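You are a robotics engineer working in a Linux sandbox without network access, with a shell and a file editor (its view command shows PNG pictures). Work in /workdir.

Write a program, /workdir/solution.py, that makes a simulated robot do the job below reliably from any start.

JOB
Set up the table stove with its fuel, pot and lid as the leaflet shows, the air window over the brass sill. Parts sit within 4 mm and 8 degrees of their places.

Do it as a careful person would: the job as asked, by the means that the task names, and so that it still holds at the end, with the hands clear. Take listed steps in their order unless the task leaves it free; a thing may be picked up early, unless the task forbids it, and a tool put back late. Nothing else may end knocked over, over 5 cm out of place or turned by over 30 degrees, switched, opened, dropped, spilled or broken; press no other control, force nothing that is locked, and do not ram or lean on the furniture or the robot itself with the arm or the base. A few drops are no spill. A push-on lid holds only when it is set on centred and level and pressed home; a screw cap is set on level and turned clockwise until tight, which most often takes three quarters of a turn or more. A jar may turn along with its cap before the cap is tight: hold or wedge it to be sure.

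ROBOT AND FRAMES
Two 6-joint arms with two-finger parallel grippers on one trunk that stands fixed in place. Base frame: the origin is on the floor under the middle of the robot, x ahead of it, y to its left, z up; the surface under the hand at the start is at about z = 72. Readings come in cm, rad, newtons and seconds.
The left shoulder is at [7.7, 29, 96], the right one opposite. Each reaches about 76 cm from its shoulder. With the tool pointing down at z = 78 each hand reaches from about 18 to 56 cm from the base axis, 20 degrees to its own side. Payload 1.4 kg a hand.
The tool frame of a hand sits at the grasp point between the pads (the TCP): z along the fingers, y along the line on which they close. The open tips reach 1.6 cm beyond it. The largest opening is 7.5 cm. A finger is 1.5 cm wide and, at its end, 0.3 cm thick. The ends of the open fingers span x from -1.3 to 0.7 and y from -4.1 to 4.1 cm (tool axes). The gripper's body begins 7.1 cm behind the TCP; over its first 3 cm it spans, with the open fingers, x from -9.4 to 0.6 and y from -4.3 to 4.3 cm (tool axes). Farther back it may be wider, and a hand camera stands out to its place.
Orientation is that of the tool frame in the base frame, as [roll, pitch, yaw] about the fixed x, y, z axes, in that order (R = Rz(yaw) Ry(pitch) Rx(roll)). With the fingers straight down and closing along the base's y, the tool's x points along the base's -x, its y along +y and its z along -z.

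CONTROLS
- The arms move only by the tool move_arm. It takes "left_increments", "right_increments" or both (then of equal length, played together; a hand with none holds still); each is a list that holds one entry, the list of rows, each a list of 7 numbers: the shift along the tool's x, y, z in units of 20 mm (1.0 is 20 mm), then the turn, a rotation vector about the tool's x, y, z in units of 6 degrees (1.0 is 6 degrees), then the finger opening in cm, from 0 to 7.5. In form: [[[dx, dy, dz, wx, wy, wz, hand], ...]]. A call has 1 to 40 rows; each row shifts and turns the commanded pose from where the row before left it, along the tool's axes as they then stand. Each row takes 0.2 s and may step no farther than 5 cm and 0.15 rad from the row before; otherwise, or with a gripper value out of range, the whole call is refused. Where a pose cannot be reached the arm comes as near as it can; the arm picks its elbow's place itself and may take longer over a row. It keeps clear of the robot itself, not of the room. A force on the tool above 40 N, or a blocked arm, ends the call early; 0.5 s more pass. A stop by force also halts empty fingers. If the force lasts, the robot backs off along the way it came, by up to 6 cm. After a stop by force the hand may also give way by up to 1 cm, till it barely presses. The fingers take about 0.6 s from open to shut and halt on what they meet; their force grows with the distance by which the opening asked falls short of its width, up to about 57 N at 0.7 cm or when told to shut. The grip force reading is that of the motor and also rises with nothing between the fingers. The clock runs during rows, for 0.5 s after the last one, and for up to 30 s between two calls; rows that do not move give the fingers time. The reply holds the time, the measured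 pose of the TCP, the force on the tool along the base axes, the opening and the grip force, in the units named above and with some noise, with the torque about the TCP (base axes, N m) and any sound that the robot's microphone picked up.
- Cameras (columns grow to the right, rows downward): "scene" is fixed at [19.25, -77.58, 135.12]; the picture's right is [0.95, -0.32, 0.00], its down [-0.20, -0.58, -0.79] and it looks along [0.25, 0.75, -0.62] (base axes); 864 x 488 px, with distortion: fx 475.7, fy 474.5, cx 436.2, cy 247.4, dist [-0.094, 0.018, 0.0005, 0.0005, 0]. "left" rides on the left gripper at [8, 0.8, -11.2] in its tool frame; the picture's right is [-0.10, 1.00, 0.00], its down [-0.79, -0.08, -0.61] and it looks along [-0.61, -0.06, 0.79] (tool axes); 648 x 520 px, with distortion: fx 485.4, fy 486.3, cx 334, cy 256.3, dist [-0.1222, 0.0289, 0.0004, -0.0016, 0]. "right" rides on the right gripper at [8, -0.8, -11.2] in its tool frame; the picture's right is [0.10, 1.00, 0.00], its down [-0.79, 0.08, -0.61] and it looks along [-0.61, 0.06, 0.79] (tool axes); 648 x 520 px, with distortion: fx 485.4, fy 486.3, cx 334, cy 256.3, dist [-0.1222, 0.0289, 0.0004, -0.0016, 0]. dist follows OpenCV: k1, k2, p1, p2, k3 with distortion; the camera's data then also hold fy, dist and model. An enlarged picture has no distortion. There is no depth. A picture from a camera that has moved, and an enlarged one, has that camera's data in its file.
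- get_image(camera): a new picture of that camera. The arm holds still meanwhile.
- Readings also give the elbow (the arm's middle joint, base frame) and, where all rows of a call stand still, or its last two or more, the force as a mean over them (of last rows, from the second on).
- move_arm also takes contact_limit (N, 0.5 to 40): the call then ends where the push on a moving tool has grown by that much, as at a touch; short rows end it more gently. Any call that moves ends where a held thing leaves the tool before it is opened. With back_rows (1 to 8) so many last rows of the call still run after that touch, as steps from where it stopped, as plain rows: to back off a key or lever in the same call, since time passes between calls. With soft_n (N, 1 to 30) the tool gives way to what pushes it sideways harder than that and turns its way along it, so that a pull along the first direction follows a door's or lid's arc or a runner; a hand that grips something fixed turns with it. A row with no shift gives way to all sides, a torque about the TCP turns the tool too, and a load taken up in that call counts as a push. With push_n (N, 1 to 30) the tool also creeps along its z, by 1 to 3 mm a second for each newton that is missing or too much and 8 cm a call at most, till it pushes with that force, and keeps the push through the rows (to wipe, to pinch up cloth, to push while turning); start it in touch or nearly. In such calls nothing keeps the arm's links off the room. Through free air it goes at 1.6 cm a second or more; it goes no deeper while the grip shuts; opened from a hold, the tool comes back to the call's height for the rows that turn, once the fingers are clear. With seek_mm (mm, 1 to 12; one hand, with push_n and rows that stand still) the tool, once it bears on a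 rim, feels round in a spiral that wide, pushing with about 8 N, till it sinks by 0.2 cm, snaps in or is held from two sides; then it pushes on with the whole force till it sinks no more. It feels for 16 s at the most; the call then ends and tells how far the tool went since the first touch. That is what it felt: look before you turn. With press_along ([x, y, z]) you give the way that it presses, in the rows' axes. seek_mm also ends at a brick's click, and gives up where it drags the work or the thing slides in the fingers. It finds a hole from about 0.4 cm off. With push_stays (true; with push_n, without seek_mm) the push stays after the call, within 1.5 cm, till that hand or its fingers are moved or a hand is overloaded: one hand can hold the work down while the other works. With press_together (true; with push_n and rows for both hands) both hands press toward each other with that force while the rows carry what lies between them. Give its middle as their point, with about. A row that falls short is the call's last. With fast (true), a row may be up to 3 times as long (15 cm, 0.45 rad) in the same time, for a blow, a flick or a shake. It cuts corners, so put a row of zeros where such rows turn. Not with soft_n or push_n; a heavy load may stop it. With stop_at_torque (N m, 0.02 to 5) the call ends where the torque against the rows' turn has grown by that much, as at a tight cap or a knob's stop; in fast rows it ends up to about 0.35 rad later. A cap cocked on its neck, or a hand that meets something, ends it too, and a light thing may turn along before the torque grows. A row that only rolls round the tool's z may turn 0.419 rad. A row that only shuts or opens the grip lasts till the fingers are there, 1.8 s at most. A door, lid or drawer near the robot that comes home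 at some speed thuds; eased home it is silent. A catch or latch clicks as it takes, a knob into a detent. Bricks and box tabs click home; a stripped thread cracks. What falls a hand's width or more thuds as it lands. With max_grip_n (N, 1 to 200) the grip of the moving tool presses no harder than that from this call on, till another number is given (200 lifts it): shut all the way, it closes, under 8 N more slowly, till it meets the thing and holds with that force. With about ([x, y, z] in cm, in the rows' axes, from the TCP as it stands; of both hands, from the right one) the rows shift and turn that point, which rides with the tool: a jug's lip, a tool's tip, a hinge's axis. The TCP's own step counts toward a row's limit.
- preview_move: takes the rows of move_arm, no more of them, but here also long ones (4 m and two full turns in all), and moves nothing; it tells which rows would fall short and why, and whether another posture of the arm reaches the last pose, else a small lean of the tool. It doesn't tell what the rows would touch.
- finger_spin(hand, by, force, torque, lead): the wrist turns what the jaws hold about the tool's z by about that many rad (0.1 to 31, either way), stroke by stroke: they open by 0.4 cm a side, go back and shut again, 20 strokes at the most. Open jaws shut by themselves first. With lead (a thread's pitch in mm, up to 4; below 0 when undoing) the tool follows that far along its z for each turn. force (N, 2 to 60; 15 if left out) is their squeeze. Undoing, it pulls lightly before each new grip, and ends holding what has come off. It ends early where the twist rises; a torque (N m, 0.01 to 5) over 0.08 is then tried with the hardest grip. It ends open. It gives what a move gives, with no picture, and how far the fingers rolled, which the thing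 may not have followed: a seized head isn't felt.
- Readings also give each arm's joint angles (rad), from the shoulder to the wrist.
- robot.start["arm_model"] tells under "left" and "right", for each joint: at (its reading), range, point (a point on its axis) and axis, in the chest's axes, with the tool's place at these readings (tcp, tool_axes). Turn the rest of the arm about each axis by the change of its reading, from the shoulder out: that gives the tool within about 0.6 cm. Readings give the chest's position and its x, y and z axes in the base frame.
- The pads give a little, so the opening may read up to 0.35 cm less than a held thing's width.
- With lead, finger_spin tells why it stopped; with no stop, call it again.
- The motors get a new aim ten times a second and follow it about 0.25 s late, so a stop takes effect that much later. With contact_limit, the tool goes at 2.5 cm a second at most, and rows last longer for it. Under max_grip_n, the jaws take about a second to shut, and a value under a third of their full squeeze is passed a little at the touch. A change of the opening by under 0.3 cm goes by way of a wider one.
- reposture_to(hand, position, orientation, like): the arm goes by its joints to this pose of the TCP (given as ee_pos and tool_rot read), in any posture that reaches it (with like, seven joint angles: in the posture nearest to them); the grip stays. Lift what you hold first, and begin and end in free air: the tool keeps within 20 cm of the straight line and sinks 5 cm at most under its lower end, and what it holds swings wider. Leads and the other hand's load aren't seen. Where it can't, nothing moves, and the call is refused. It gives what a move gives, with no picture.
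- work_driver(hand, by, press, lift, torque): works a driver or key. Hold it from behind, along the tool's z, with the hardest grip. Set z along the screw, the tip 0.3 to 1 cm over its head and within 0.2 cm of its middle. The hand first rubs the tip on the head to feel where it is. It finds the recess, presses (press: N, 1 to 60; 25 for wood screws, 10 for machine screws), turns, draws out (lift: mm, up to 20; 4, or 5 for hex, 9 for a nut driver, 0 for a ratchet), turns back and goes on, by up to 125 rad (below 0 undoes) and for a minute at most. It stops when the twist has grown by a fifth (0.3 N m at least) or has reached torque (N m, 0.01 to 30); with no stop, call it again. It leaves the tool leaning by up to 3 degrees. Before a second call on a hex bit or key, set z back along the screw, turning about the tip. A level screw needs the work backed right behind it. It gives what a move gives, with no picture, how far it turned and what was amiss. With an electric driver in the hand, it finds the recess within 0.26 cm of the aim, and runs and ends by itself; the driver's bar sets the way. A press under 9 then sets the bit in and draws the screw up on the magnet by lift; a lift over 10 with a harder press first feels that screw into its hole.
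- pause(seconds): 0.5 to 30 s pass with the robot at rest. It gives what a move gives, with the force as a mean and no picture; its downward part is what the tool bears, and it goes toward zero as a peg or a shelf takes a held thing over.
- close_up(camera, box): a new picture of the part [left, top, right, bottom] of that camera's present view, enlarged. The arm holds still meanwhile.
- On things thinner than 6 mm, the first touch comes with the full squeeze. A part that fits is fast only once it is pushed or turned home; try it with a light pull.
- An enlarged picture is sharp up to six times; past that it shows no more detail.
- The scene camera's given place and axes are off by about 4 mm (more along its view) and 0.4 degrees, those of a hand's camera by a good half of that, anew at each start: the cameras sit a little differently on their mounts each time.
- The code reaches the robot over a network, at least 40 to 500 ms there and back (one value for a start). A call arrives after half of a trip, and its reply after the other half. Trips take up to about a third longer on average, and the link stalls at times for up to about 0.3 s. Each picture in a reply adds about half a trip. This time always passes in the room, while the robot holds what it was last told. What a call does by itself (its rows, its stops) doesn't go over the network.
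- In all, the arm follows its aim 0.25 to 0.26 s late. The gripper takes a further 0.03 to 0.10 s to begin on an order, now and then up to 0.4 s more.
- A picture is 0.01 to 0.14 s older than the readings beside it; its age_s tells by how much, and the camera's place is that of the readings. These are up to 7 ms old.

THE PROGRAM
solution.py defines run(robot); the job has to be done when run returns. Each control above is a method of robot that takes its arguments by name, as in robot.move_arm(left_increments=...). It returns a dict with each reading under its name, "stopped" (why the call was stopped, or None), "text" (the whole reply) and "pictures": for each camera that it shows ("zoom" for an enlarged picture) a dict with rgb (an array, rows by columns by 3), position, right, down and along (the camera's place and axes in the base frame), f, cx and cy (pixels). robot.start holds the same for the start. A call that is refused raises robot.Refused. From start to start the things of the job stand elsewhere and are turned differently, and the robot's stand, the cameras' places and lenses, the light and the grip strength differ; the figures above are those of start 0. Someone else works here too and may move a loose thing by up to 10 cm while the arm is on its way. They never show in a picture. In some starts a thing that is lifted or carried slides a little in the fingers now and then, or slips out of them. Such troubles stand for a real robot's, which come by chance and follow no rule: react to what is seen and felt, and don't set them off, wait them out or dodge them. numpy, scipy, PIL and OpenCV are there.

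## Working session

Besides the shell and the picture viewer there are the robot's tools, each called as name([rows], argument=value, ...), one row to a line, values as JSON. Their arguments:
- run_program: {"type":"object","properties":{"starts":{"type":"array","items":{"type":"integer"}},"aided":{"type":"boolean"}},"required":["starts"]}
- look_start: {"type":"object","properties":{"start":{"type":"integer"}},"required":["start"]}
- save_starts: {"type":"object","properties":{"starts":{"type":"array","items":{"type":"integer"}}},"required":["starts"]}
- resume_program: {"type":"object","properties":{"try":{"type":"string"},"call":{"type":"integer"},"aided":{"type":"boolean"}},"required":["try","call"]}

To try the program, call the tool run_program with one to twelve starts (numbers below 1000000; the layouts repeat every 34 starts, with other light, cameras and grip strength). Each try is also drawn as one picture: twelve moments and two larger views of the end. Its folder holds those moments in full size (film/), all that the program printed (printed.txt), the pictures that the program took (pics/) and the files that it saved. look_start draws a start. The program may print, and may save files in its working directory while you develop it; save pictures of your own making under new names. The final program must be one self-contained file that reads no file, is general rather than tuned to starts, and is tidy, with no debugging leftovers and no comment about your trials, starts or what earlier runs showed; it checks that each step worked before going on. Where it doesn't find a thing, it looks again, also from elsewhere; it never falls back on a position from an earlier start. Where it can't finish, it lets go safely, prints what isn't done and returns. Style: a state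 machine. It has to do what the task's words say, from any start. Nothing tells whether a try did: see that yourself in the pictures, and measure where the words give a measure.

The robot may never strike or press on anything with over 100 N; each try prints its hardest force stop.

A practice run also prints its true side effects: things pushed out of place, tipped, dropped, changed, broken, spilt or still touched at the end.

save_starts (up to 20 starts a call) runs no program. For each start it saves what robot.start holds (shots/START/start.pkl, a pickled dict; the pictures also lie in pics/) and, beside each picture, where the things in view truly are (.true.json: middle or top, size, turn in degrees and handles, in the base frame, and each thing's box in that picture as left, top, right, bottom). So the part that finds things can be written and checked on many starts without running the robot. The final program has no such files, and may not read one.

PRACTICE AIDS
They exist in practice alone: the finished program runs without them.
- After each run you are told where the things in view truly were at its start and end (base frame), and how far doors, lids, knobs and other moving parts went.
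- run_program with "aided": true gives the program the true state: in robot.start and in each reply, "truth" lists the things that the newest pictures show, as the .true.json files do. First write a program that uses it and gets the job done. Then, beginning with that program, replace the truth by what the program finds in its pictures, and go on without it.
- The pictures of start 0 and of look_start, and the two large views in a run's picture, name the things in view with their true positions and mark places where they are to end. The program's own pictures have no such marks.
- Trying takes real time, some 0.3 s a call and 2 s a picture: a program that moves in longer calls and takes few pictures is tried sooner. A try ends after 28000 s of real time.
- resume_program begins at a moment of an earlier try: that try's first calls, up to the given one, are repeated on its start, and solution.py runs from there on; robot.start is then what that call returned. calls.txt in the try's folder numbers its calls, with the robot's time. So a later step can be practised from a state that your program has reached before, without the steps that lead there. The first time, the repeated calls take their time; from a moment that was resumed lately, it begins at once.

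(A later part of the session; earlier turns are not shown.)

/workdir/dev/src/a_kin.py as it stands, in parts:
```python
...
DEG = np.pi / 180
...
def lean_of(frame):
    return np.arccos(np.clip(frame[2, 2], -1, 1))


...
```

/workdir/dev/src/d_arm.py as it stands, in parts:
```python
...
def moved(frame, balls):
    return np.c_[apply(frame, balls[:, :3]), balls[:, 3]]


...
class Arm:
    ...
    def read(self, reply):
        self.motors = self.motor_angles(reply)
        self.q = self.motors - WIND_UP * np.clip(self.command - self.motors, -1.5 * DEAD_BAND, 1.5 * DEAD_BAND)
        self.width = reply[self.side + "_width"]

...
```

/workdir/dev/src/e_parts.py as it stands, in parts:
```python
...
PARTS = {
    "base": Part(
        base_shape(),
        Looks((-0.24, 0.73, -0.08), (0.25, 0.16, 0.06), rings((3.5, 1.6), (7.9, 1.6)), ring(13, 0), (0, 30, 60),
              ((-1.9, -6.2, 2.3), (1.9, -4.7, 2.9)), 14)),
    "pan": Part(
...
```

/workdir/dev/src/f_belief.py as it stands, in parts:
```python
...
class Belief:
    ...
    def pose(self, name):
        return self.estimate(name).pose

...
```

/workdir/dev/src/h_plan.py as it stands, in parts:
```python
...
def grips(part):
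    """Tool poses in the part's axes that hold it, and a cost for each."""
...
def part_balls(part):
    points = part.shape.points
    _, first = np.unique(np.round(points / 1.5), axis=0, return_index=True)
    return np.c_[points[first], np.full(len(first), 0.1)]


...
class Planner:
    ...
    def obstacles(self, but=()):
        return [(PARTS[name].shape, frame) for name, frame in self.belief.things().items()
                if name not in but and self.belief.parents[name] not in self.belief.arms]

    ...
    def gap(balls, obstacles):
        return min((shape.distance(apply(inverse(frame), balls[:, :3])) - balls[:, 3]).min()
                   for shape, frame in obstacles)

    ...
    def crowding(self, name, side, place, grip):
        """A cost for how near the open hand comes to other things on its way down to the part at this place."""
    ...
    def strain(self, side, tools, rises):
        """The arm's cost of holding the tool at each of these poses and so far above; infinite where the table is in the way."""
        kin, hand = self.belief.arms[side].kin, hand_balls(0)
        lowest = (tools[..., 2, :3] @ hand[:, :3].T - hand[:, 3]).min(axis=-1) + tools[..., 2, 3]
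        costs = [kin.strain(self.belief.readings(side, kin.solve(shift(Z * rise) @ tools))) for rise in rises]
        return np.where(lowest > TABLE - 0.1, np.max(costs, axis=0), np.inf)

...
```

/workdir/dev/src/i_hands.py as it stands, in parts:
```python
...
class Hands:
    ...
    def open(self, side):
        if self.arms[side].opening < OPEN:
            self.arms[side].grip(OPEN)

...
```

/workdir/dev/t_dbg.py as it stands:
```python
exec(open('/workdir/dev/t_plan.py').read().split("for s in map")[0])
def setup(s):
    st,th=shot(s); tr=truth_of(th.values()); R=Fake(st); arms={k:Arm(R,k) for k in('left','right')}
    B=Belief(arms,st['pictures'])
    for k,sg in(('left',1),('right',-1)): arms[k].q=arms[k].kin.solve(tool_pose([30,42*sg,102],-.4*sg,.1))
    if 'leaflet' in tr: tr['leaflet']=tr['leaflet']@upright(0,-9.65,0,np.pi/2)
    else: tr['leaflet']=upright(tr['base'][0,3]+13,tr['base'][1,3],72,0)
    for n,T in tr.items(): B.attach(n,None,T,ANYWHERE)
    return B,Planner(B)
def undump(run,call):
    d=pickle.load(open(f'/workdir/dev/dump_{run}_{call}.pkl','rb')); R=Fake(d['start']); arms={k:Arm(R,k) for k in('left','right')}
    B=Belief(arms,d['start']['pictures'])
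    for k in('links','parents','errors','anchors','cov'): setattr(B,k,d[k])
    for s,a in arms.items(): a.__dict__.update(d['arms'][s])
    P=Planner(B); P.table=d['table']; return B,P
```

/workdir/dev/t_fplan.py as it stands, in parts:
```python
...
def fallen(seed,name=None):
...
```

```bash
cd /workdir; cat dev/src/i_hands.py dev/src/d_arm.py; cat dev/t_fplan.py dev/tail_drop.py
```

```text
# --------------------------------------------------------------------------------------
# Taking the hands to true poses
# --------------------------------------------------------------------------------------

RUN_UP = 1.5
LEAD_IN = np.array([0.009, 0.015, 0.015, 0.015, 0.015, 0.015])
PARKED = {"left": tool_pose((22, 42, 101), -0.35, 0.2), "right": tool_pose((22, -42, 101), 0.35, 0.2)}


class Setback(Exception):
    """A step did not work."""


class Hands:
    def __init__(self, belief, planner):
        self.belief, self.planner, self.arms = belief, planner, belief.arms
        self.trim = {side: np.zeros(6) for side in self.arms}
        self.tries = dict.fromkeys(self.arms, 0)

    def readings(self, side, tool, rises, up=Z):
        """The joint readings that put the tool so far above this pose."""
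        kin = self.arms[side].kin
        path = self.belief.readings(side, kin.solve(np.array([shift(up * rise) @ tool for rise in rises])))
        if kin.margin(path).min() < 0:
            raise Setback("the pose is out of reach")
        return path

    def go(self, side, goal, check=None):
        """Takes an arm and its load to these true joint angles, if there is a clear route.

        With a `check`, it stops for it after every hand's breadth.
        """
        arm, name, start = self.arms[side], self.belief.held_by(side), self.belief.true_angles(side)
        if arm.kin.margin(self.belief.readings(side, goal)) < 0.02:
            return False
        path = self.planner.route(side, start, goal, arm.width, name, self.belief.links.get(name))
        if path is None:
            return False
        self.trim[side], self.tries[side] = np.zeros(6), 0
        for number, leg in enumerate(np.array_split(path, 1 + len(path) // 10) if check else [path]):
            if number:
                check()
            arm.travel(self.belief.readings(side, leg), 2.0 if name else 3.5)
        return True

    def go_to(self, side, tools, check=None):
        """Goes to the first of these tool poses that it can, with the other arm out of the way if need be."""
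        goals = self.arms[side].kin.solve(np.array(tools))
        if not any(self.go(side, goal, check) for goal in goals):
            self.park(other_side(side))
            if not any(self.go(side, goal, check) for goal in goals):
                raise Setback("there is no clear route")

    def park(self, side):
        goal = self.arms[side].kin.solve(PARKED[side])
        if np.abs(goal - self.belief.true_angles(side)).max() > 0.15 and not self.belief.held_by(side):
            self.go(side, goal)

    def open(self, side):
        if self.arms[side].opening < OPEN:
            self.arms[side].grip(OPEN)

    def face(self, side, points, distance, slope, **options):
        """Points a free hand's camera at these points."""
        return any(self.go(side, q) for q in self.planner.viewpoints(side, points, distance, slope, **options)[:5])

    def rise(self, side, height, up=Z):
        """Goes straight up or down, as far as the arm reaches; it gives way only to the trunk."""
        arm, tool, path = self.arms[side], self.belief.pose(side), []
        for rise in np.linspace(0, height, int(abs(height) / 0.5) + 2):
            q = arm.kin.solve(shift(up * rise) @ tool)
            if self.planner.gap_to_trunk(side, q) < -0.3:
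                tool = shift(0.5 * X) @ tool
            path.append(arm.kin.solve(shift(up * rise) @ tool))
        path = self.belief.readings(side, np.array(path))
        path = path[np.minimum.accumulate(arm.kin.margin(path)) > 0]
        if len(path):
            arm.travel(path, 1.0)

    def come_down(self, side, tool, run_up=RUN_UP, lead_in=0.0, relax=True, up=Z):
        """Comes down on a pose from above, each time in the same way, so that its miss can be led ahead."""
        arm, (top, goal) = self.arms[side], self.readings(side, tool, (run_up, 0), up)
        back = np.where(top - goal < -0.004, -1, 1) * np.maximum(np.abs(top - goal), lead_in)
        aim = goal + self.trim[side]
        out = np.linspace(arm.q, aim + back, int(np.abs(aim + back - arm.q).max() / 0.02) + 3)[1:]
        arm.follow([*out, out[-1], *np.linspace(aim + back, aim, int(run_up / 0.5) + 6)[1:]], relax)
        self.tries[side] += 1
        step = np.clip((goal - arm.q) * max(0.35, 1.4 / (1 + self.tries[side])), -0.015, 0.015)
        self.trim[side] = np.clip(self.trim[side] + step, -0.04, 0.04)

    def sink(self, side, tool, start, end):
        """Goes on down, slowly, from one height over this pose to another."""
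        rises = np.linspace(start, end, int((start - end) / 0.2) + 3)[1:]
        self.arms[side].follow(self.readings(side, tool, rises) + self.trim[side], relax=False)


# --------------------------------------------------------------------------------------
# The robot's body, as solids for what it hides and as balls for what it may touch
# --------------------------------------------------------------------------------------

OPEN = 7.5
FINGER = np.array([(1.6, 0.45, -0.8, 0.27), (-1.45, 0.7, -2.95, 0.6), (-5.2, 0.7, -5.4, 2.17),
                   (-6.4, 0.7, -7.0, 2.7)])  # cross-sections: z, near x, far x, thickness
FINGER_TIPS = np.array([(x, 0, FINGER[0, 0]) for x in FINGER[0, 1:3]])
PALM = Shape([block((-9.4, 1.0), (-6, 6), (-10, -6.4))])
TRUNK = [(Shape([block((-8, 15.5), (-43, 43), (79.6, 85.2))]), np.eye(4)),
         *((Shape([Lathe([(0, 0), (3.8, 0), (3.8, 17), (0, 17)])]), shift((7.7, y, 85))) for y in (-29, 29))]
GUARDED = np.array([(x, side * y, z, radius) for side in (-1, 1) for x, y, z, radius in (
    (-0.2, 3, 0.8, 2.0), (-1.7, 3.5, -3.9, 4.0), (-8.2, 4.9, -5.5, 2.4), (-7.8, 4.7, -9, 2.6), (-4.5, 0, -13, 3.6),
    (8.5, 0.5, -11.9, 2.5))])  # balls round the hand, which the robot keeps off its trunk


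def finger_solids(width, sections=FINGER):
    return [Convex([(x, side * (width / 2 + y), z) for z, near, far, thickness in pair
                    for x in (near, far) for y in (0, thickness)])
            for side in (-1, 1) for pair in zip(sections, sections[1:])]


def finger_outline(width):
    """The fingers with only those edges that stand out against the background."""
    shape = Shape(finger_solids(width, FINGER[:3]))
    shape.rows = shape.rows[shape.points[:, 2] > FINGER[2, 0] + 0.2] * np.r_[np.ones(10), 0]
    shape.points = shape.rows[:, :3]
    return shape


def hand_balls(width):
    """Rows of centre and radius, in the tool's axes."""
    balls = []
    for z in (1.4, 0.6, -0.4, -1.5, -2.8, -4.2, -5.8):
        near, far, thickness = (np.interp(-z, -FINGER[:, 0], column) for column in FINGER.T[1:])
        balls += [(x, side * (width + thickness) / 2, z, thickness / 2)
                  for x in np.linspace(far + thickness / 2, near - thickness / 2, 4) for side in (-1, 1)]
    balls += [(x, y, -8.3, 2) for x in (-8, -4.4, -0.8) for y in (-4, -1.3, 1.3, 4)]
    balls += [(-4.4, 0, z, 3.6) for z in (-12, -15)] + [(x, 0, -12.5, 1.3) for x in (0.5, 3, 5.5)]
    return np.array(balls + [(8.5, 0, -11.9, 2.7)])


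def moved(frame, balls):
    return np.c_[apply(frame, balls[:, :3]), balls[:, 3]]


def link_balls(kin, q):
    points = kin.frames(q)[0]
    centres = np.vstack([np.linspace(points[i], points[i + 1], count) for i, count in ((1, 7), (2, 7), (3, 3))])
    return np.c_[centres, np.full(len(centres), 5.0)]


# --------------------------------------------------------------------------------------
# One arm: moves in joint space, with the friction and the load's sag led ahead
# --------------------------------------------------------------------------------------

STIFFNESS = np.array([80.0, 80.0, 80.0, 10.0, 10.0, 10.0])
DEAD_BAND = np.array([0.007, 0.026, 0.019, 0.021, 0.019, 0.015])
SCATTER = np.diag(np.array([0.003, 0.006, 0.006, 0.007, 0.006, 0.005]) ** 2)
WIND_UP = np.array([0.45, 0.05, 0.05, 0.045, 0.13, 0.09])


class Interrupted(Exception):
    """A move did not go as it was told."""


class Arm:
    """Its angles `q` are those of the joint readings, which differ from the true ones by a few degrees."""

    def __init__(self, robot, side):
        self.robot, self.side = robot, side
        self.kin = Kinematics(robot.start["arm_model"][side], robot.start["chest position"])
        self.friction, self.doubt = np.ones(6), None
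        self.opening, self.weight, self.weight_at = OPEN, 0.0, np.zeros(3)
        self.command, self.aim = self.motor_angles(robot.start), None
        self.read(robot.start)

    def motor_angles(self, reply):
        """The joint readings, sharpened by the finer reading of the TCP."""
        q = np.array(reply[self.side + "_joint angles"])[JOINT_SLOTS]
        tool, lever = self.kin.forward(q), self.kin.jacobian(q)[:3]
        gain = lever.T @ np.linalg.inv(lever @ lever.T + np.eye(3) * (0.012 / 0.0006) ** 2)
        return q + gain @ (reply[self.side + "_ee_pos"] - tool[:3, 3])

    def band(self, q):
        """How far each joint trails its command. The shoulder's friction grows with its load."""
        reach = length(self.kin.frames(q)[0][4, :2] - self.kin.origin[:2])
        return DEAD_BAND * self.friction * np.r_[1, reach / 40, np.ones(4)]

    def read(self, reply):
        self.motors = self.motor_angles(reply)
        self.q = self.motors - WIND_UP * np.clip(self.command - self.motors, -1.5 * DEAD_BAND, 1.5 * DEAD_BAND)
        self.width = reply[self.side + "_width"]

    def rest(self, q):
        """The command under which the joints at q bear their load and no friction."""
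        jacobian, lever = self.kin.jacobian(q), self.kin.forward(q)[:3, :3] @ self.weight_at
        return q + self.weight * np.r_[Z, np.cross(lever, Z)] @ jacobian / 100 / STIFFNESS

    def send(self, commands, **options):
        rows, aim, self.aim = [], self.kin.forward(self.command), None
        for command in commands:
            goal = self.kin.forward(command)
            step = difference(aim, goal)
            for left in range(int(max(length(step[:3]) / 4.5, length(step[3:]) / 0.14)) + 1, 0, -1):
                step = difference(aim, goal) / left
                aim = aim @ nudge(step)
                rows.append([*(step[:3] / 2), *(step[3:] / (6 * DEG)), self.opening])
        for first in range(0, len(rows), 40):
            reply = self.robot.move_arm(**{self.side + "_increments": [rows[first:first + 40]]}, **options)
            trouble = reply["stopped"] or next((reply[key] for key in reply if "out of reach" in key), None)
            self.command = self.motor_angles(reply) if trouble else commands[-1]
            self.read(reply)
            if trouble:
                self.set_doubt(np.diag(self.band(self.q) ** 2))
                raise Interrupted(trouble)

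    def set_doubt(self, scatter):
        """Rows only add to the commanded pose, so an error in it stays with all later ones."""
        self.doubt = self.kin.screws(self.q) @ scatter @ self.kin.screws(self.q).T

    def learn(self, miss):
        """Takes the miss of a move through free air as a hint of where the motors really aim."""
        screws = self.kin.screws(self.q)
        doubt = np.linalg.solve(screws, np.linalg.solve(screws, self.doubt).T)
        gain = doubt @ np.linalg.inv(doubt + SCATTER)
        self.command = self.command + gain @ miss
        self.set_doubt(doubt - gain @ doubt + SCATTER / 50)

    def follow(self, path, relax=True):
        """Runs the joints through `path`, one entry a row, each led by its dead band."""
        at, way, commands = self.q if self.aim is None else self.aim, np.zeros(6), []
        for q in path:
            moves = np.abs(q - at) > np.where(way * (q - at) > 0, 0, 0.002)
            at, way = np.where(moves, q, at), np.where(moves, np.sign(q - at), way)
            commands.append(self.rest(at) + way * self.band(at))
        self.send(commands + commands[-1:] * 2 + [self.rest(at)] * relax)
        self.aim = None if relax else at

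    def travel(self, path, speed):
        """Follows a path through free air at `speed` cm a row, easing in and out."""
        path = np.vstack([self.q, path])
        points = np.array([self.kin.forward(q)[:3, 3] for q in path])
        rows = np.maximum(length(np.diff(points, axis=0)) / speed, np.abs(np.diff(path, axis=0)).max(1) * 30 / speed)
        marks = np.r_[0, np.cumsum(rows + 1e-6)]
        times = np.linspace(0, 1, int(1.3 * marks[-1]) + 4)[1:]
        times = marks[-1] * (times - 0.8 * np.sin(2 * np.pi * times) / (2 * np.pi))
        self.follow(np.array([np.interp(times, marks, column) for column in path.T]).T)
        miss = difference(self.kin.forward(self.q), self.kin.forward(path[-1]))
        if length(miss[:3]) > 3.0 or length(miss[3:]) > 10 * DEG:
            raise Interrupted(f"the {self.side} arm is held up")
        if marks[-1] > 2.5:
            self.learn(np.clip(self.q - path[-1], -2 * DEAD_BAND, 2 * DEAD_BAND))

    def relax(self):
        self.send([self.rest(self.q)])

    def grip(self, opening, force=200):
        self.opening = float(np.clip(opening, 0, OPEN))
        self.send([self.command] * 4, max_grip_n=force)

    def tune(self):
        """Rocks the joints in free air, to learn their dead bands and where the motors really aim."""
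        centre, swing = self.rest(self.q), 2 * self.band(self.q)
        self.send([centre + swing * share for share in (-0.5, -1, -1, 0, 0.4, 0.6, 0.8, 1, 1, 1)])
        high = self.motors
        self.send([centre - swing * share for share in (0, 0.4, 0.6, 0.8, 1, 1, 1)])
        self.friction = np.clip(self.friction * (1.75 - 0.75 * (high - self.motors) / swing), 0.6, 1.5)
        self.command = self.rest((high + self.motors) / 2) - swing
        self.set_doubt(2 * SCATTER)
        self.relax()
__name__='x'
exec(open('/workdir/dev/t_stress.py').read())
def fallen(seed,name=None):
    B,P,rng=perturbed(seed%20); rng=np.random.default_rng(seed); n=name or ORDER[seed%7]
    for m in ORDER[:ORDER.index(n)]:
        sup=PARTS[m].seat.support; B.attach(m,sup,inverse(B.pose(sup))@P.seats(m)[0],SET_DOWN)
    sh=PARTS[n].shape; base=B.pose('base')[:3,3]; b0=np.arctan2(*(B.pose(n)[:3,3]-base)[1::-1])
    for _ in range(200):
        b=b0+rng.normal()*.6; out=np.array([np.cos(b),np.sin(b),0]); side=n in('cup','tablet') and rng.random()<.65 or n=='stove' and rng.random()<.25
        if side: lean=rng.choice([64,90]) if n=='cup' else 90; a=rng.uniform(0,6.3); r=rng.uniform(4,16)+sh.radius
        else: lean=rng.uniform(8,55 if n in('pot','lid','trivet') else 30); r=rng.uniform(1,9+sh.radius*.8); a=b+np.pi/2+rng.normal()*.3
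        T=pose(turn(np.array([np.cos(a),np.sin(a),0])*lean*DEG)@turn(Z*rng.uniform(0,6.3)),base+out*r+Z*35)@shift(-sh.middle)
        B.attach(n,None,T,FALLEN); fall=P.room_below(n); T=shift(-Z*(fall-.15))@T; B.links[n]=T
        h=apply(T,sh.points)[:,2].min()-TABLE
        if side and h<(1.9 if n!='stove' else .4) or not side and (h<1.9 or r<4): return B,P,n,lean,r,h
if sys.argv[1:]:
  for seed in range(int(sys.argv[1]),int(sys.argv[2])):
    c=fallen(seed,*sys.argv[3:])
    if not c: continue
    B,P,n,lean,r,h=c; t0=time.time(); p=P.plan(n,()); T=B.pose(n)
    print(seed,n,'lean %.0f r %.0f h %.1f head %.0f'%(lean,r,h,np.arctan2(T[1,2],T[0,2])/DEG),'%.0fs'%(time.time()-t0),(desc(B,p,T)+(' final' if p.final else ' relay L%.0f'%(lean_of(p.goal)/DEG))+' caution %.1f'%P.caution) if p else 'NONE',flush=True)


# ---- injected drops ----
_instrument=instrument
def instrument(job,rec):
    _instrument(job,rec)
    rng=np.random.default_rng(int(abs(rec.start['left_ee_pos'][0]*1e4+rec.start['right_ee_pos'][1]*1e2))+DROP_SEED)
    victims={n for n in DROP_PARTS if rng.random()<DROP_P}; LOG('  victims',victims); go=job.hands.go
    def go_(side,goal,check=None):
        if not(check and job.plan.final and job.name in victims): return go(side,goal,check)
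        arm=job.arm; path=job.planner.route(side,job.belief.true_angles(side),goal,arm.width,job.name,job.belief.links[job.name])
        if path is None: return False
        victims.discard(job.name)
        xy=np.array([(arm.kin.forward(q)@job.belief.links[job.name])[:2,3] for q in path]); d=length(xy-job.belief.pose('base')[:2,3])
        k=max(2,np.argmax(d<rng.uniform(1,10+job.part.shape.radius)))
        arm.travel(job.belief.readings(side,path[:k+1]),2.0)
        LOG('  !! DROP %s at %.1f from axis, height %.1f'%(job.name,d[k],job.belief.pose(job.name)[2,3]-72))
        arm.grip(arm.width+0.45,200); rec.get_image(camera='scene')
        LOG('  !! LANDED',[(n,t['centre'],t['tilt']) for n,t in rec.fresh.items() if n==job.name or t['tilt']>3 and n!='leaflet'])
        job.hands.rise(side,2)
        raise Interrupted('injected drop')
    job.hands.go=go_
```

```bash
cd /workdir; cat dev/build.sh; cat dev/t_stress.py; cat dev/tail.py
```

```text
#!/bin/bash
cd /workdir
cat dev/src/*.py > solution.py
if [ "$1" != "final" ]; then cat dev/tail.py $1 >> solution.py; fi
python -c "import ast;ast.parse(open('/workdir/solution.py').read())"
"""t_stress.py seed0 seed1: plans whole jobs on perturbed layouts"""
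exec(open('/workdir/dev/t_dbg.py').read())
def perturbed(seed):
    rng=np.random.default_rng(seed); s=seed%20; B,P=setup(s); note=''
    for k in B.arms:
        B.errors[k,'fixed'][:]=rng.normal(size=6)*JOINT_ERROR*.8
        B.arms[k].q=B.arms[k].kin.solve(PARKED[k])
    if seed>=20:
        d=np.r_[rng.uniform(-3,3),rng.uniform(-4,4),0]; far=max(B.pose(n)[0,3] for n in ('base','pot','stove')); near=min(B.pose(n)[0,3] for n in ORDER)
        d[0]=np.clip(d[0],21-near,59.5-far)
        for n in B.things(): B.links[n]=shift(d)@B.links[n]
        for n in('stove','trivet','lid'): B.links[n]=B.links[n]@upright(0,0,0,rng.uniform(-3.2,3.2) if n!='stove' else rng.integers(4)*np.pi/2+rng.uniform(-.2,.2))
    P.note_table()
    return B,P,rng
def nudge_thing(B,P,rng,n):
    old=B.links[n]
    for _ in range(30):
        a,r=rng.uniform(0,6.3),rng.uniform(3,10); T=shift([r*np.cos(a),r*np.sin(a),0])@old
        if 21<T[0,3]<59 and abs(T[1,3])<48 and P.gap(moved(T,part_balls(PARTS[n])),P.obstacles({n}))>1.0: B.links[n]=T; return True
if __name__=='__main__':
  for seed in range(int(sys.argv[1]),int(sys.argv[2])):
    B,P,rng=perturbed(seed); t0=time.time(); out=[]; mv=rng.choice(ORDER)
    for n in ORDER:
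        m='*' if n==mv and seed>=20 and nudge_thing(B,P,rng,n) else ''
        T=B.pose(n); p=P.plan(n,()); o=n[:2]+m+' '+(desc(B,p,T) if p else 'NONE(%.0f,%.0f,%.0f)'%(*T[:2,3],yaw_of(T)/DEG))
        if p and not p.final:
            p2=P.transfer(n,p.goal,P.seats(n,True)); o+='>'+desc(B,p2,p.goal); last=p2
        else: last=p
        if last and lean_of(last.goal)>.01: o+=' L%.0f'%(lean_of(last.goal)/DEG)
        out.append(o)
        sup=PARTS[n].seat.support; B.attach(n,sup,inverse(B.pose(sup))@P.seats(n)[0],SET_DOWN)
    print(seed,'%.0fs'%(time.time()-t0),B.pose('base')[:2,3].round(),'|'.join(out),flush=True)


# ---- development recorder ----
import pickle, time, traceback, copy
np.set_printoptions(precision=2, suppress=True, linewidth=200)
NAMES={'slate stove base':'base','round ash pan':'pan','brass fire cup':'cup','blue fuel tablet':'tablet','clay stove':'stove','iron cross trivet':'trivet','black stew pot':'pot','wooden pot lid':'lid','leaflet':'leaflet'}
def _pack(reply):
    out=dict(reply); out.pop('text',None)
    out['pictures']={k:{**p,'rgb':cv2.imencode('.png',np.ascontiguousarray(p['rgb']))[1]} for k,p in (reply.get('pictures') or {}).items()}
    return out
class Recorder:
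    def __init__(s,robot):
        s.robot,s.start,s.Refused=robot,robot.start,robot.Refused; s.log=[('start',{},_pack(robot.start))]; s.last=robot.start; s.truth={}; s.note(robot.start)
    def note(s,r):
        t=r.get('truth') or []
        if isinstance(t,dict): t=t.get('things',[])
        s.fresh={NAMES[x['name']]:x for x in t if x['name'] in NAMES}; s.truth.update(s.fresh)
    def __getattr__(s,name):
        def call(**kw):
            try: r=getattr(s.robot,name)(**kw)
            except s.Refused as e: s.log.append((name,kw,str(e))); raise
            s.log.append((name,kw,_pack(r))); s.last=r if 't' in r else s.last; s.note(r)
            if r.get('stopped'): LOG('   STOP',r['stopped'],'')
            return r
        return call
LINES=[]
def LOG(*a): LINES.append(' '.join(str(x) for x in a)); ECHO and print(*a,flush=True)
ECHO=False
def _rel(job,rec):
    n=job.name; out=''
    if n in job.belief.links and n in rec.truth and 'base' in rec.truth:
        B=job.belief; c=apply(B.pose(n),Z*PARTS[n].shape.height/2); b=apply(B.pose('base'),Z*2.35)
        t,tb=np.array(rec.truth[n]['centre']),np.array(rec.truth['base']['centre'])
        out=' rel %s true %s tilt %.1f/%s'%(c-b,t-tb,lean_of(B.pose(n))/DEG,rec.truth[n]['tilt'])
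    return out
def instrument(job,rec):
    t0=time.time()
    for st in State:
        nm='on_'+st.name.lower()
        if hasattr(job,nm):
            def wrap_(f=getattr(job,nm),st=st):
                LOG('%s %s call %d t=%.0f real=%.0f'%(st.name,[job.name] if job.name else [],len(rec.log)-1,rec.last['t'],time.time()-t0))
                try: r=f()
                except Exception as e: LOG('  !!',type(e).__name__,e,traceback.format_exc() if isinstance(e,ValueError) else ''); raise
                if st is State.PLAN: LOG('  plan',job.plan.side,'cost %.2f'%job.plan.cost,'final',job.plan.final,'tilt %.0f'%(180-lean_of(job.plan.grip)/DEG),'goal',job.plan.goal[:3,3],'lean %.0f'%(lean_of(job.plan.goal)/DEG))
                if st is State.RECOVER and job.plan: LOG('  holding',job.holding,'seated',job.plan.seated,'goal',job.plan.goal[:3,3],*(['depth %.2f'%job.depth_of_grip()] if job.holding else []))
                if st is State.GRASP: LOG('  width',job.arm.width)
                if st is State.LIFT: LOG('  grip err',difference(job.plan.grip,inverse(job.belief.links[job.name])))
                if st in(State.SURVEY,): LOG('  '+' '.join('%s %s'%(n,np.r_[T[:2,3],yaw_of(T)/DEG].round(1)) for n,T in job.belief.things().items()),job.eyes.votes)
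                return r
            setattr(job,nm,wrap_)
    study,track=job.eyes.study,job.eyes.track; scores=[]
    upd=job.belief.update
    def update(camera,view,name,match,extent): scores.append('%s%.2f/%.1f'%(name[:2],match.score,match.share)); return upd(camera,view,name,match,extent)
    job.belief.update=update
    def study_(camera,picture,focus=()):
        scores.clear(); r=study(camera,picture,focus)
        LOG('   look',len(rec.log)-1,camera,'f%.0f'%picture['f'],' '.join(scores),'missing %s'%sorted(job.eyes.missing) if job.eyes.missing else '',_rel(job,rec) if job.plan and job.belief.parents.get(job.name) else '')
        HOOK(job,rec,camera,picture)
        return r
    job.eyes.study=study_
    off=job.offsets
    def offsets(goal):
        o=off(goal); LOG('   offs mean',o.mean(0),'max xy %.2f z %.2f..%.2f'%(length(o[:,:2]).max(),o[:,2].min(),o[:,2].max()),'trim',job.hands.trim[job.side]*1e3,'F',rec.last.get(job.side+'_ft_force')); return o
    job.offsets=offsets
    cd=job.hands.come_down
    def come_down(side,tool,*a,**k):
        cd(side,tool,*a,**k); LOG('   down miss',job.belief.pose(side)[:3,3]-tool[:3,3])
    job.hands.come_down=come_down
def HOOK(*a): pass
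def run(robot):
    rec=Recorder(robot); job=Job(rec); instrument(job,rec)
    try: job.run()
    except Exception: print(traceback.format_exc())
    finally:
        open('log.txt','w').write('\n'.join(LINES)+'\n'); pickle.dump(rec.log,open('record.pkl','wb'))
```

```bash
cd /workdir; cat dev/src/c_view.py; cat dev/ed.py; cat dev/summ.py
```

```text
# --------------------------------------------------------------------------------------
# Pictures, and the fit of a shape's edges to one
# --------------------------------------------------------------------------------------

DIRECTIONS = 8
HALF_CONTRAST = 0.03


def camera_pose(picture):
    axes = np.array([picture["right"], picture["down"], picture["along"]]).T
    return pose(Rotation.from_matrix(axes).as_matrix(), picture["position"])


class View:
    """A picture without its lens distortion."""

    def __init__(self, picture):
        rgb = np.ascontiguousarray(picture["rgb"])
        self.f, self.centre = picture["f"], np.array([picture["cx"], picture["cy"]])
        self.valid = np.ones(rgb.shape[:2], np.uint8)
        if picture.get("dist") is not None:
            border = 24
            lens = np.array([[self.f, 0, self.centre[0]], [0, picture["fy"], self.centre[1]], [0, 0, 1]])
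            self.centre = self.centre + border
            ideal = np.array([[self.f, 0, self.centre[0]], [0, self.f, self.centre[1]], [0, 0, 1]])
            size = (rgb.shape[1] + 2 * border, rgb.shape[0] + 2 * border)
            maps = cv2.initUndistortRectifyMap(lens, np.array(picture["dist"], float), None, ideal, size, cv2.CV_32FC1)
            rgb = cv2.remap(rgb, *maps, cv2.INTER_CUBIC, borderMode=cv2.BORDER_REPLICATE)
            self.valid = cv2.remap(self.valid, *maps, cv2.INTER_NEAREST)
        self.valid = cv2.erode(self.valid, np.ones((5, 5), np.uint8), borderValue=0) > 0
        self.tone = cv2.GaussianBlur(np.log(rgb.astype(np.float32) + 25), (0, 0), 0.7)
        self.told = camera_pose(picture)

    def project(self, spots):
        return spots[..., :2] / np.maximum(spots[..., 2:], 0.5) * self.f + self.centre

    def indices(self, spots):
        """Rows and columns of these points in the camera's axes. The picture's rim is never valid."""
        pixels = np.clip(self.project(spots) + 0.5, 0, np.array(self.valid.shape[::-1]) - 1).astype(int)
        return pixels[..., 1], pixels[..., 0]

    def shows(self, spots):
        return self.valid[self.indices(spots)] & (spots[..., 2] > 1)

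    @cached_property
    def edge_maps(self):
        """For ever coarser cells: whether an edge of each direction passes nearby, less the clutter around."""
        dx, dy = cv2.Sobel(self.tone, -1, 1, 0, scale=1 / 8), cv2.Sobel(self.tone, -1, 0, 1, scale=1 / 8)
        cos, sin = (dx * dx - dy * dy).sum(-1), 2 * (dx * dy).sum(-1)
        power = np.hypot(cos, sin) + 1e-9
        strength = self.valid * power / (power + HALF_CONTRAST ** 2)
        angles = np.arange(DIRECTIONS, dtype=np.float32) * np.float32(2 * np.pi / DIRECTIONS)
        agreement = (cos / power)[..., None] * np.cos(angles) + (sin / power)[..., None] * np.sin(angles)
        layer = np.clip(2.2 * agreement - 1, 0, 1) * strength[..., None]
        maps = []
        for _ in range(6):
            layer = cv2.dilate(layer, np.ones((3, 3)) if not maps else np.ones((2, 2)))
            near = cv2.GaussianBlur(layer, (0, 0), 0.9)
            maps.append(near - 0.6 * cv2.blur(near, (11, 11)))
            layer = np.ascontiguousarray(np.pad(layer, ((0, 1), (0, 1), (0, 0)), "edge")[1::2, 1::2])
        return maps

    def contrast(self, pixels, normals, reach):
        """How fast the colour changes along each normal, at whole pixels out to `reach` both ways."""
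        steps = np.arange(-reach - 1, reach + 2)[None, :, None] * normals[:, None, :]
        along = normals[:, ::-1] * [1.5, -1.5]
        profile = 0
        for side in (-1, 0, 1):
            spots = ((pixels + side * along)[:, None, :] + steps).astype(np.float32)
            profile = profile + cv2.remap(self.tone, spots[..., 0], spots[..., 1], cv2.INTER_LINEAR,
                                          borderMode=cv2.BORDER_REPLICATE) / 3
        return length(profile[:, 2:] - profile[:, :-2]) / 2


def image_edges(view, relative, points, directions):
    """Pixels and normals of edge points, and how a small move of the shape shifts them along the normals."""
    spots, along = apply(relative, points), directions @ relative[:3, :3].T
    pixels = view.project(spots)
    normals = unit((view.project(spots + 0.01 * along) - pixels)[:, ::-1] * [1, -1])
    depth = np.maximum(spots[:, 2:], 0.5)
    push = np.c_[normals, -(normals * spots[:, :2]).sum(1) / depth[:, 0]] * view.f / depth @ relative[:3, :3]
    return pixels, normals, np.c_[push, np.cross(points, push)]


def contrast_peaks(contrast, most=6):
    """Offsets (pixels) and weights of the strongest edges along each normal."""
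    left, middle, right = contrast[:, :-2], contrast[:, 1:-1], contrast[:, 2:]
    strength = np.where((middle > left) & (middle >= right), middle ** 2, 0)
    offset = np.arange(middle.shape[1]) - (middle.shape[1] - 1) / 2
    offset = offset + np.clip(0.5 * (left - right) / (left - 2 * middle + right - 1e-9), -0.5, 0.5)
    best = np.argsort(-strength, axis=1)[:, :most]
    strength = np.take_along_axis(strength, best, 1)
    return np.take_along_axis(offset, best, 1), strength / (strength + HALF_CONTRAST ** 2)


@dataclass
class Match:
    """A shape's pose in a camera's axes, and what the picture says for it."""
    pose: np.ndarray
    score: float = 0.0
    share: float = 0.0
    weight: np.ndarray = None
    pull: np.ndarray = None


class EdgeFit:
    """Fits a shape to a view. `hidden` tells which points in the camera's axes other things cover.

    With a `box`, only the edges inside it count.
    """

    FEWEST_POINTS = 14

    def __init__(self, view, shape, hidden, box=None):
        self.view, self.shape, self.hidden, self.box = view, shape, hidden, box

    def visible(self, relative):
        points, directions = self.shape.edges_from(inverse(relative)[:3, 3])
        spots = apply(relative, points)
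        seen = self.view.shows(spots)
        if self.box:
            seen &= np.all((points > self.box[0]) & (points < self.box[1]), axis=1)
        seen[seen] = ~self.hidden(spots[seen])
        return points[seen], directions[seen], seen.mean() if seen.any() else 0.0

    def match(self, start, doubt):
        """The best pose near `start`, which has the covariance `doubt`."""
        points, directions, share = self.visible(start)
        if len(points) < self.FEWEST_POINTS:
            return Match(start, share=share)
        pick = np.linspace(0, len(points) - 1, min(len(points), 150)).astype(int)
        result = Match(self.search(start, doubt, points[pick], directions[pick]))
        for widths in ((2.0, 1.6, 1.3, 1.0), (1.3, 1.0, 1.0, 1.0)):
            result = self.refine(result.pose, start, np.linalg.inv(doubt), widths)
        return result

    def search(self, start, doubt, points, directions):
        """Lets a swarm of poses climb from the coarse edge maps to the fine ones."""
        random, root = np.random.default_rng(0), np.linalg.cholesky(doubt)
        _, normals, slopes = image_edges(self.view, start, points, directions)
        bins = np.round(np.arctan2(normals[:, 1], normals[:, 0]) * DIRECTIONS / np.pi).astype(int) % DIRECTIONS
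        effect = root.T @ slopes.T @ slopes @ root / len(points)
        coarsest = int(np.clip(np.log2(np.sqrt(np.trace(effect)) / 2 + 1e-9), 0, len(self.view.edge_maps) - 1))
        swarm, scatter = np.zeros((1, 6)), 1.3 * np.eye(6)
        for level in (coarsest, *range(coarsest, -1, -1), 0):
            count = 1500 if len(swarm) == 1 else 600
            young = swarm[random.integers(len(swarm), size=count)] + random.normal(size=(count, 6)) @ scatter.T
            swarm = np.vstack([swarm, young])
            steps = swarm @ root.T
            turns = start[:3, :3] @ Rotation.from_rotvec(steps[:, 3:]).as_matrix()
            rows, columns = self.view.indices(points @ turns.transpose(0, 2, 1) + apply(start, steps[:, :3])[:, None])
            scores = self.view.edge_maps[level][rows >> level, columns >> level, bins].mean(axis=1)
            swarm = swarm[np.argsort(0.002 * (swarm ** 2).sum(1) - scores)[:25]]
            scatter = np.linalg.cholesky(np.linalg.inv(np.eye(6) + effect / (0.6 * 2 ** level) ** 2))
        return start @ nudge(root @ swarm[0])

    def refine(self, relative, start, firmness, widths):
        """Draws the edge points to the nearby peaks of contrast."""
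        points, directions, share = self.visible(relative)
        if len(points) < self.FEWEST_POINTS:
            return Match(relative, share=share)
        pixels, normals, slopes = image_edges(self.view, relative, points, directions)
        blur = np.maximum(0.9, 0.025 * self.view.f / apply(relative, points)[:, 2:])
        reach = int(4 + 5 * np.median(blur))
        offsets, weights = contrast_peaks(self.view.contrast(pixels, normals, reach))
        home, step = difference(relative, start), np.zeros(6)
        for width in widths:
            votes = weights * np.exp(-0.5 * ((offsets - slopes @ step[:, None]) / (width * blur)) ** 2)
            votes /= (votes.sum(1, keepdims=True) + 0.1) * (width * blur) ** 2 * max(1, len(points) / 60)
            weight, pull = slopes.T @ (slopes * votes.sum(1, keepdims=True)), slopes.T @ (votes * offsets).sum(1)
            step = np.linalg.solve(weight + firmness, pull + firmness @ home)
        hits = (weights * np.exp(-0.5 * ((offsets - slopes @ step[:, None]) / (1.3 * blur)) ** 2)).max(axis=1)
        chance = np.minimum(1, weights.sum(1) * 1.3 * blur[:, 0] * np.sqrt(2 * np.pi) / (2 * reach - 1))
        return Match(relative @ nudge(step), (hits - 0.5 * chance).mean(), share, weight, pull - weight @ step)
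def sub(f,*pairs):
    p='/workdir/dev/'+f if f.startswith('tail') else '/workdir/dev/src/'+f; s=open(p).read()
    for a,b in zip(pairs[::2],pairs[1::2]):
        assert s.count(a)==1,(f,a,s.count(a)); s=s.replace(a,b)
    open(p,'w').write(s)
def between(f,a,b,new):
    p='/workdir/dev/src/'+f; s=open(p).read(); assert s.count(a)==1,(a,s.count(a)); i=s.index(a); j=s.index(b,i+len(a)) if b else len(s)
    open(p,'w').write(s[:i]+new+s[j:])
import sys,re,glob
for f in sorted(sum((glob.glob(f'/workdir/runs/{a}*/log.txt') for a in sys.argv[1:]),[])):
    out='';part=None;downs=0;t=0;last=''
    for l in open(f):
        m=re.match(r"([A-Z]+) \[(?:'(\w+)')?\] call (\d+) t=(\d+)",l)
        if m:
            if downs: out+=str(downs); downs=0
            if m[1]=='RELEASE' or m[1]=='ALIGN' and prev=='LOWER' or m[1]=='FIND' and prev=='CHECK': out+='(%s)'%last
            if m[2]!=part and m[1]!='SURVEY': out+='\n  %s@%s t%s:'%(m[2],m[3],m[4]); part=m[2]
            prev=m[1]; out+=' '+{'RELEASE':'rel','RECOVER':'RECOVER','RETIRE':'end'}.get(m[1],m[1][:2].lower())
        elif l.startswith('  plan'): w=l.split(); out+='[%s %s %s t%s]'%(w[1][0],w[3],'' if w[5]=='True' else 'RELAY',w[7])
        elif 'down miss' in l: downs+=1
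        elif l.startswith('  !!'): out+=' !!'+l[5:90].strip()+'!!'
        elif 'offs mean' in l: m=re.search(r'max xy (\S+) z (\S+)\.\.(\S+)',l); last='%s %s'%(m[1],m[3])
    print(f.split('/')[-2]+out)
```

```bash
cd /workdir; export OMP_NUM_THREADS=1 OPENBLAS_NUM_THREADS=1; cat dev/t_dbg.py | head -50; cat > dev/t_side.py <<'E'
import sys
args=sys.argv[1:]; sys.argv=sys.argv[:1]
exec(open('/workdir/dev/t_fplan.py').read())
for seed in range(int(args[0]),int(args[1])):
    c=fallen(seed,args[2])
    if not c or c[3]<60: continue
    B,P,n,lean,r,h=c; T=B.pose(n); P.caution=0.0; poses,costs=P.grips[n]; out=''
    for side in B.arms:
        st=P.strain(side,T@poses,(0,6)); ok=np.flatnonzero(np.isfinite(st))
        cr=np.array([P.crowding(n,side,T,poses[i]) for i in ok]); good=ok[np.isfinite(cr)] if len(ok) else ok
        tl=sorted({int(round(180-lean_of(poses[i])/DEG)) for i in good})
        out+=' | %s ik %d free %d tilts %s'%(side[0],len(ok),len(good),tl)
    print(seed,n,'lean %.0f r %.0f h %.1f head %.0f'%(lean,r,h,np.arctan2(T[1,2],T[0,2])/DEG),T[:2,3].round(),'base gap %.1f'%P.gap(moved(T,part_balls(PARTS[n])),P.obstacles({n})),out,flush=True)
E
timeout 500 python dev/t_side.py 0 40 tablet
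```

```text
exec(open('/workdir/dev/t_plan.py').read().split("for s in map")[0])
def setup(s):
    st,th=shot(s); tr=truth_of(th.values()); R=Fake(st); arms={k:Arm(R,k) for k in('left','right')}
    B=Belief(arms,st['pictures'])
    for k,sg in(('left',1),('right',-1)): arms[k].q=arms[k].kin.solve(tool_pose([30,42*sg,102],-.4*sg,.1))
    if 'leaflet' in tr: tr['leaflet']=tr['leaflet']@upright(0,-9.65,0,np.pi/2)
    else: tr['leaflet']=upright(tr['base'][0,3]+13,tr['base'][1,3],72,0)
    for n,T in tr.items(): B.attach(n,None,T,ANYWHERE)
    return B,Planner(B)
def undump(run,call):
    d=pickle.load(open(f'/workdir/dev/dump_{run}_{call}.pkl','rb')); R=Fake(d['start']); arms={k:Arm(R,k) for k in('left','right')}
    B=Belief(arms,d['start']['pictures'])
    for k in('links','parents','errors','anchors','cov'): setattr(B,k,d[k])
    for s,a in arms.items(): a.__dict__.update(d['arms'][s])
    P=Planner(B); P.table=d['table']; return B,P
0 tablet lean 90 r 6 h 1.7 head -75 [52.  4.] base gap -0.0  | l ik 12 free 0 tilts [] | r ik 63 free 0 tilts []
2 tablet lean 90 r 9 h 1.7 head -70 [38. -4.] base gap 0.0  | l ik 9 free 3 tilts [85, 90] | r ik 82 free 5 tilts [80, 85, 90]
3 tablet lean 90 r 13 h 1.3 head -161 [31. -9.] base gap 0.0  | l ik 69 free 0 tilts [] | r ik 18 free 0 tilts []
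6 tablet lean 90 r 10 h 1.9 head 43 [35.  7.] base gap 0.0  | l ik 55 free 4 tilts [85, 90] | r ik 0 free 0 tilts []
11 tablet lean 90 r 17 h 0.0 head -43 [43.  9.] base gap 5.1  | l ik 13 free 8 tilts [80, 85, 90] | r ik 33 free 12 tilts [60, 65, 70, 75, 80, 85, 90]
14 tablet lean 90 r 16 h 0.1 head 164 [36.  2.] base gap 2.5  | l ik 15 free 0 tilts [] | r ik 62 free 12 tilts [60, 65, 70, 75, 80, 85, 90]
15 tablet lean 90 r 15 h 0.0 head -98 [34. 14.] base gap 0.5  | l ik 46 free 14 tilts [55, 60, 65, 70, 75, 80, 85, 90] | r ik 16 free 0 tilts []
16 tablet lean 90 r 10 h 1.1 head -56 [53.  7.] base gap 0.0  | l ik 3 free 0 tilts [] | r ik 33 free 0 tilts []
17 tablet lean 90 r 17 h 0.0 head 73 [35.  8.] base gap 2.4  | l ik 64 free 3 tilts [85, 90] | r ik 4 free 1 tilts [90]
20 tablet lean 90 r 14 h 0.0 head -42 [41.  5.] base gap 0.6  | l ik 10 free 2 tilts [85, 90] | r ik 30 free 4 tilts [75, 80, 85, 90]
21 tablet lean 90 r 17 h 0.1 head -49 [61. 12.] base gap 1.6  | l ik 0 free 0 tilts [] | r ik 4 free 0 tilts []
22 tablet lean 90 r 14 h 0.1 head -58 [52.  3.] base gap 1.7  | l ik 2 free 0 tilts [] | r ik 32 free 0 tilts []
23 tablet lean 90 r 14 h 0.1 head -11 [50.  5.] base gap 0.7  | l ik 0 free 0 tilts [] | r ik 7 free 0 tilts []
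24 tablet lean 90 r 12 h 1.7 head 117 [46.  3.] base gap 0.1  | l ik 28 free 1 tilts [45] | r ik 30 free 2 tilts [80, 90]
25 tablet lean 90 r 10 h 1.7 head -12 [40. 11.] base gap -0.0  | l ik 22 free 0 tilts [] | r ik 21 free 0 tilts []
26 tablet lean 90 r 14 h 0.1 head -66 [54. 12.] base gap 0.4  | l ik 12 free 0 tilts [] | r ik 25 free 0 tilts []
27 tablet lean 90 r 10 h 1.5 head -46 [46. -4.] base gap -0.0  | l ik 0 free 0 tilts [] | r ik 39 free 3 tilts [80, 85, 90]
29 tablet lean 90 r 9 h 1.7 head 97 [48. -2.] base gap 0.0  | l ik 28 free 0 tilts [] | r ik 27 free 3 tilts [85, 90]
30 tablet lean 90 r 13 h 0.1 head -57 [42. -5.] base gap 1.3  | l ik 0 free 0 tilts [] | r ik 49 free 10 tilts [45, 65, 70, 75, 80, 85, 90]
31 tablet lean 90 r 12 h 0.1 head 153 [44.  1.] base gap 0.4  | l ik 15 free 2 tilts [40, 45] | r ik 57 free 9 tilts [40, 45, 50, 55, 60, 65]
32 tablet lean 90 r 10 h 1.7 head 46 [33. -2.] base gap -0.0  | l ik 68 free 12 tilts [35, 40, 45, 70, 75, 80, 85, 90] | r ik 18 free 7 tilts [80, 85, 90]
35 tablet lean 90 r 17 h 0.1 head -112 [52. 18.] base gap 1.1  | l ik 52 free 0 tilts [] | r ik 11 free 0 tilts []
36 tablet lean 90 r 11 h 1.7 head -127 [58.  7.] base gap 0.1  | l ik 53 free 4 tilts [45, 80, 85, 90] | r ik 29 free 1 tilts [45]
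37 tablet lean 90 r 14 h 0.1 head -43 [37. 10.] base gap 1.0  | l ik 24 free 1 tilts [90] | r ik 41 free 1 tilts [90]
38 tablet lean 90 r 14 h 0.1 head 170 [32.  6.] base gap 3.0  | l ik 14 free 0 tilts [] | r ik 64 free 10 tilts [80, 85, 90]
39 tablet lean 90 r 10 h 1.3 head -41 [50. -2.] base gap -0.0  | l ik 0 free 0 tilts [] | r ik 29 free 0 tilts []
```

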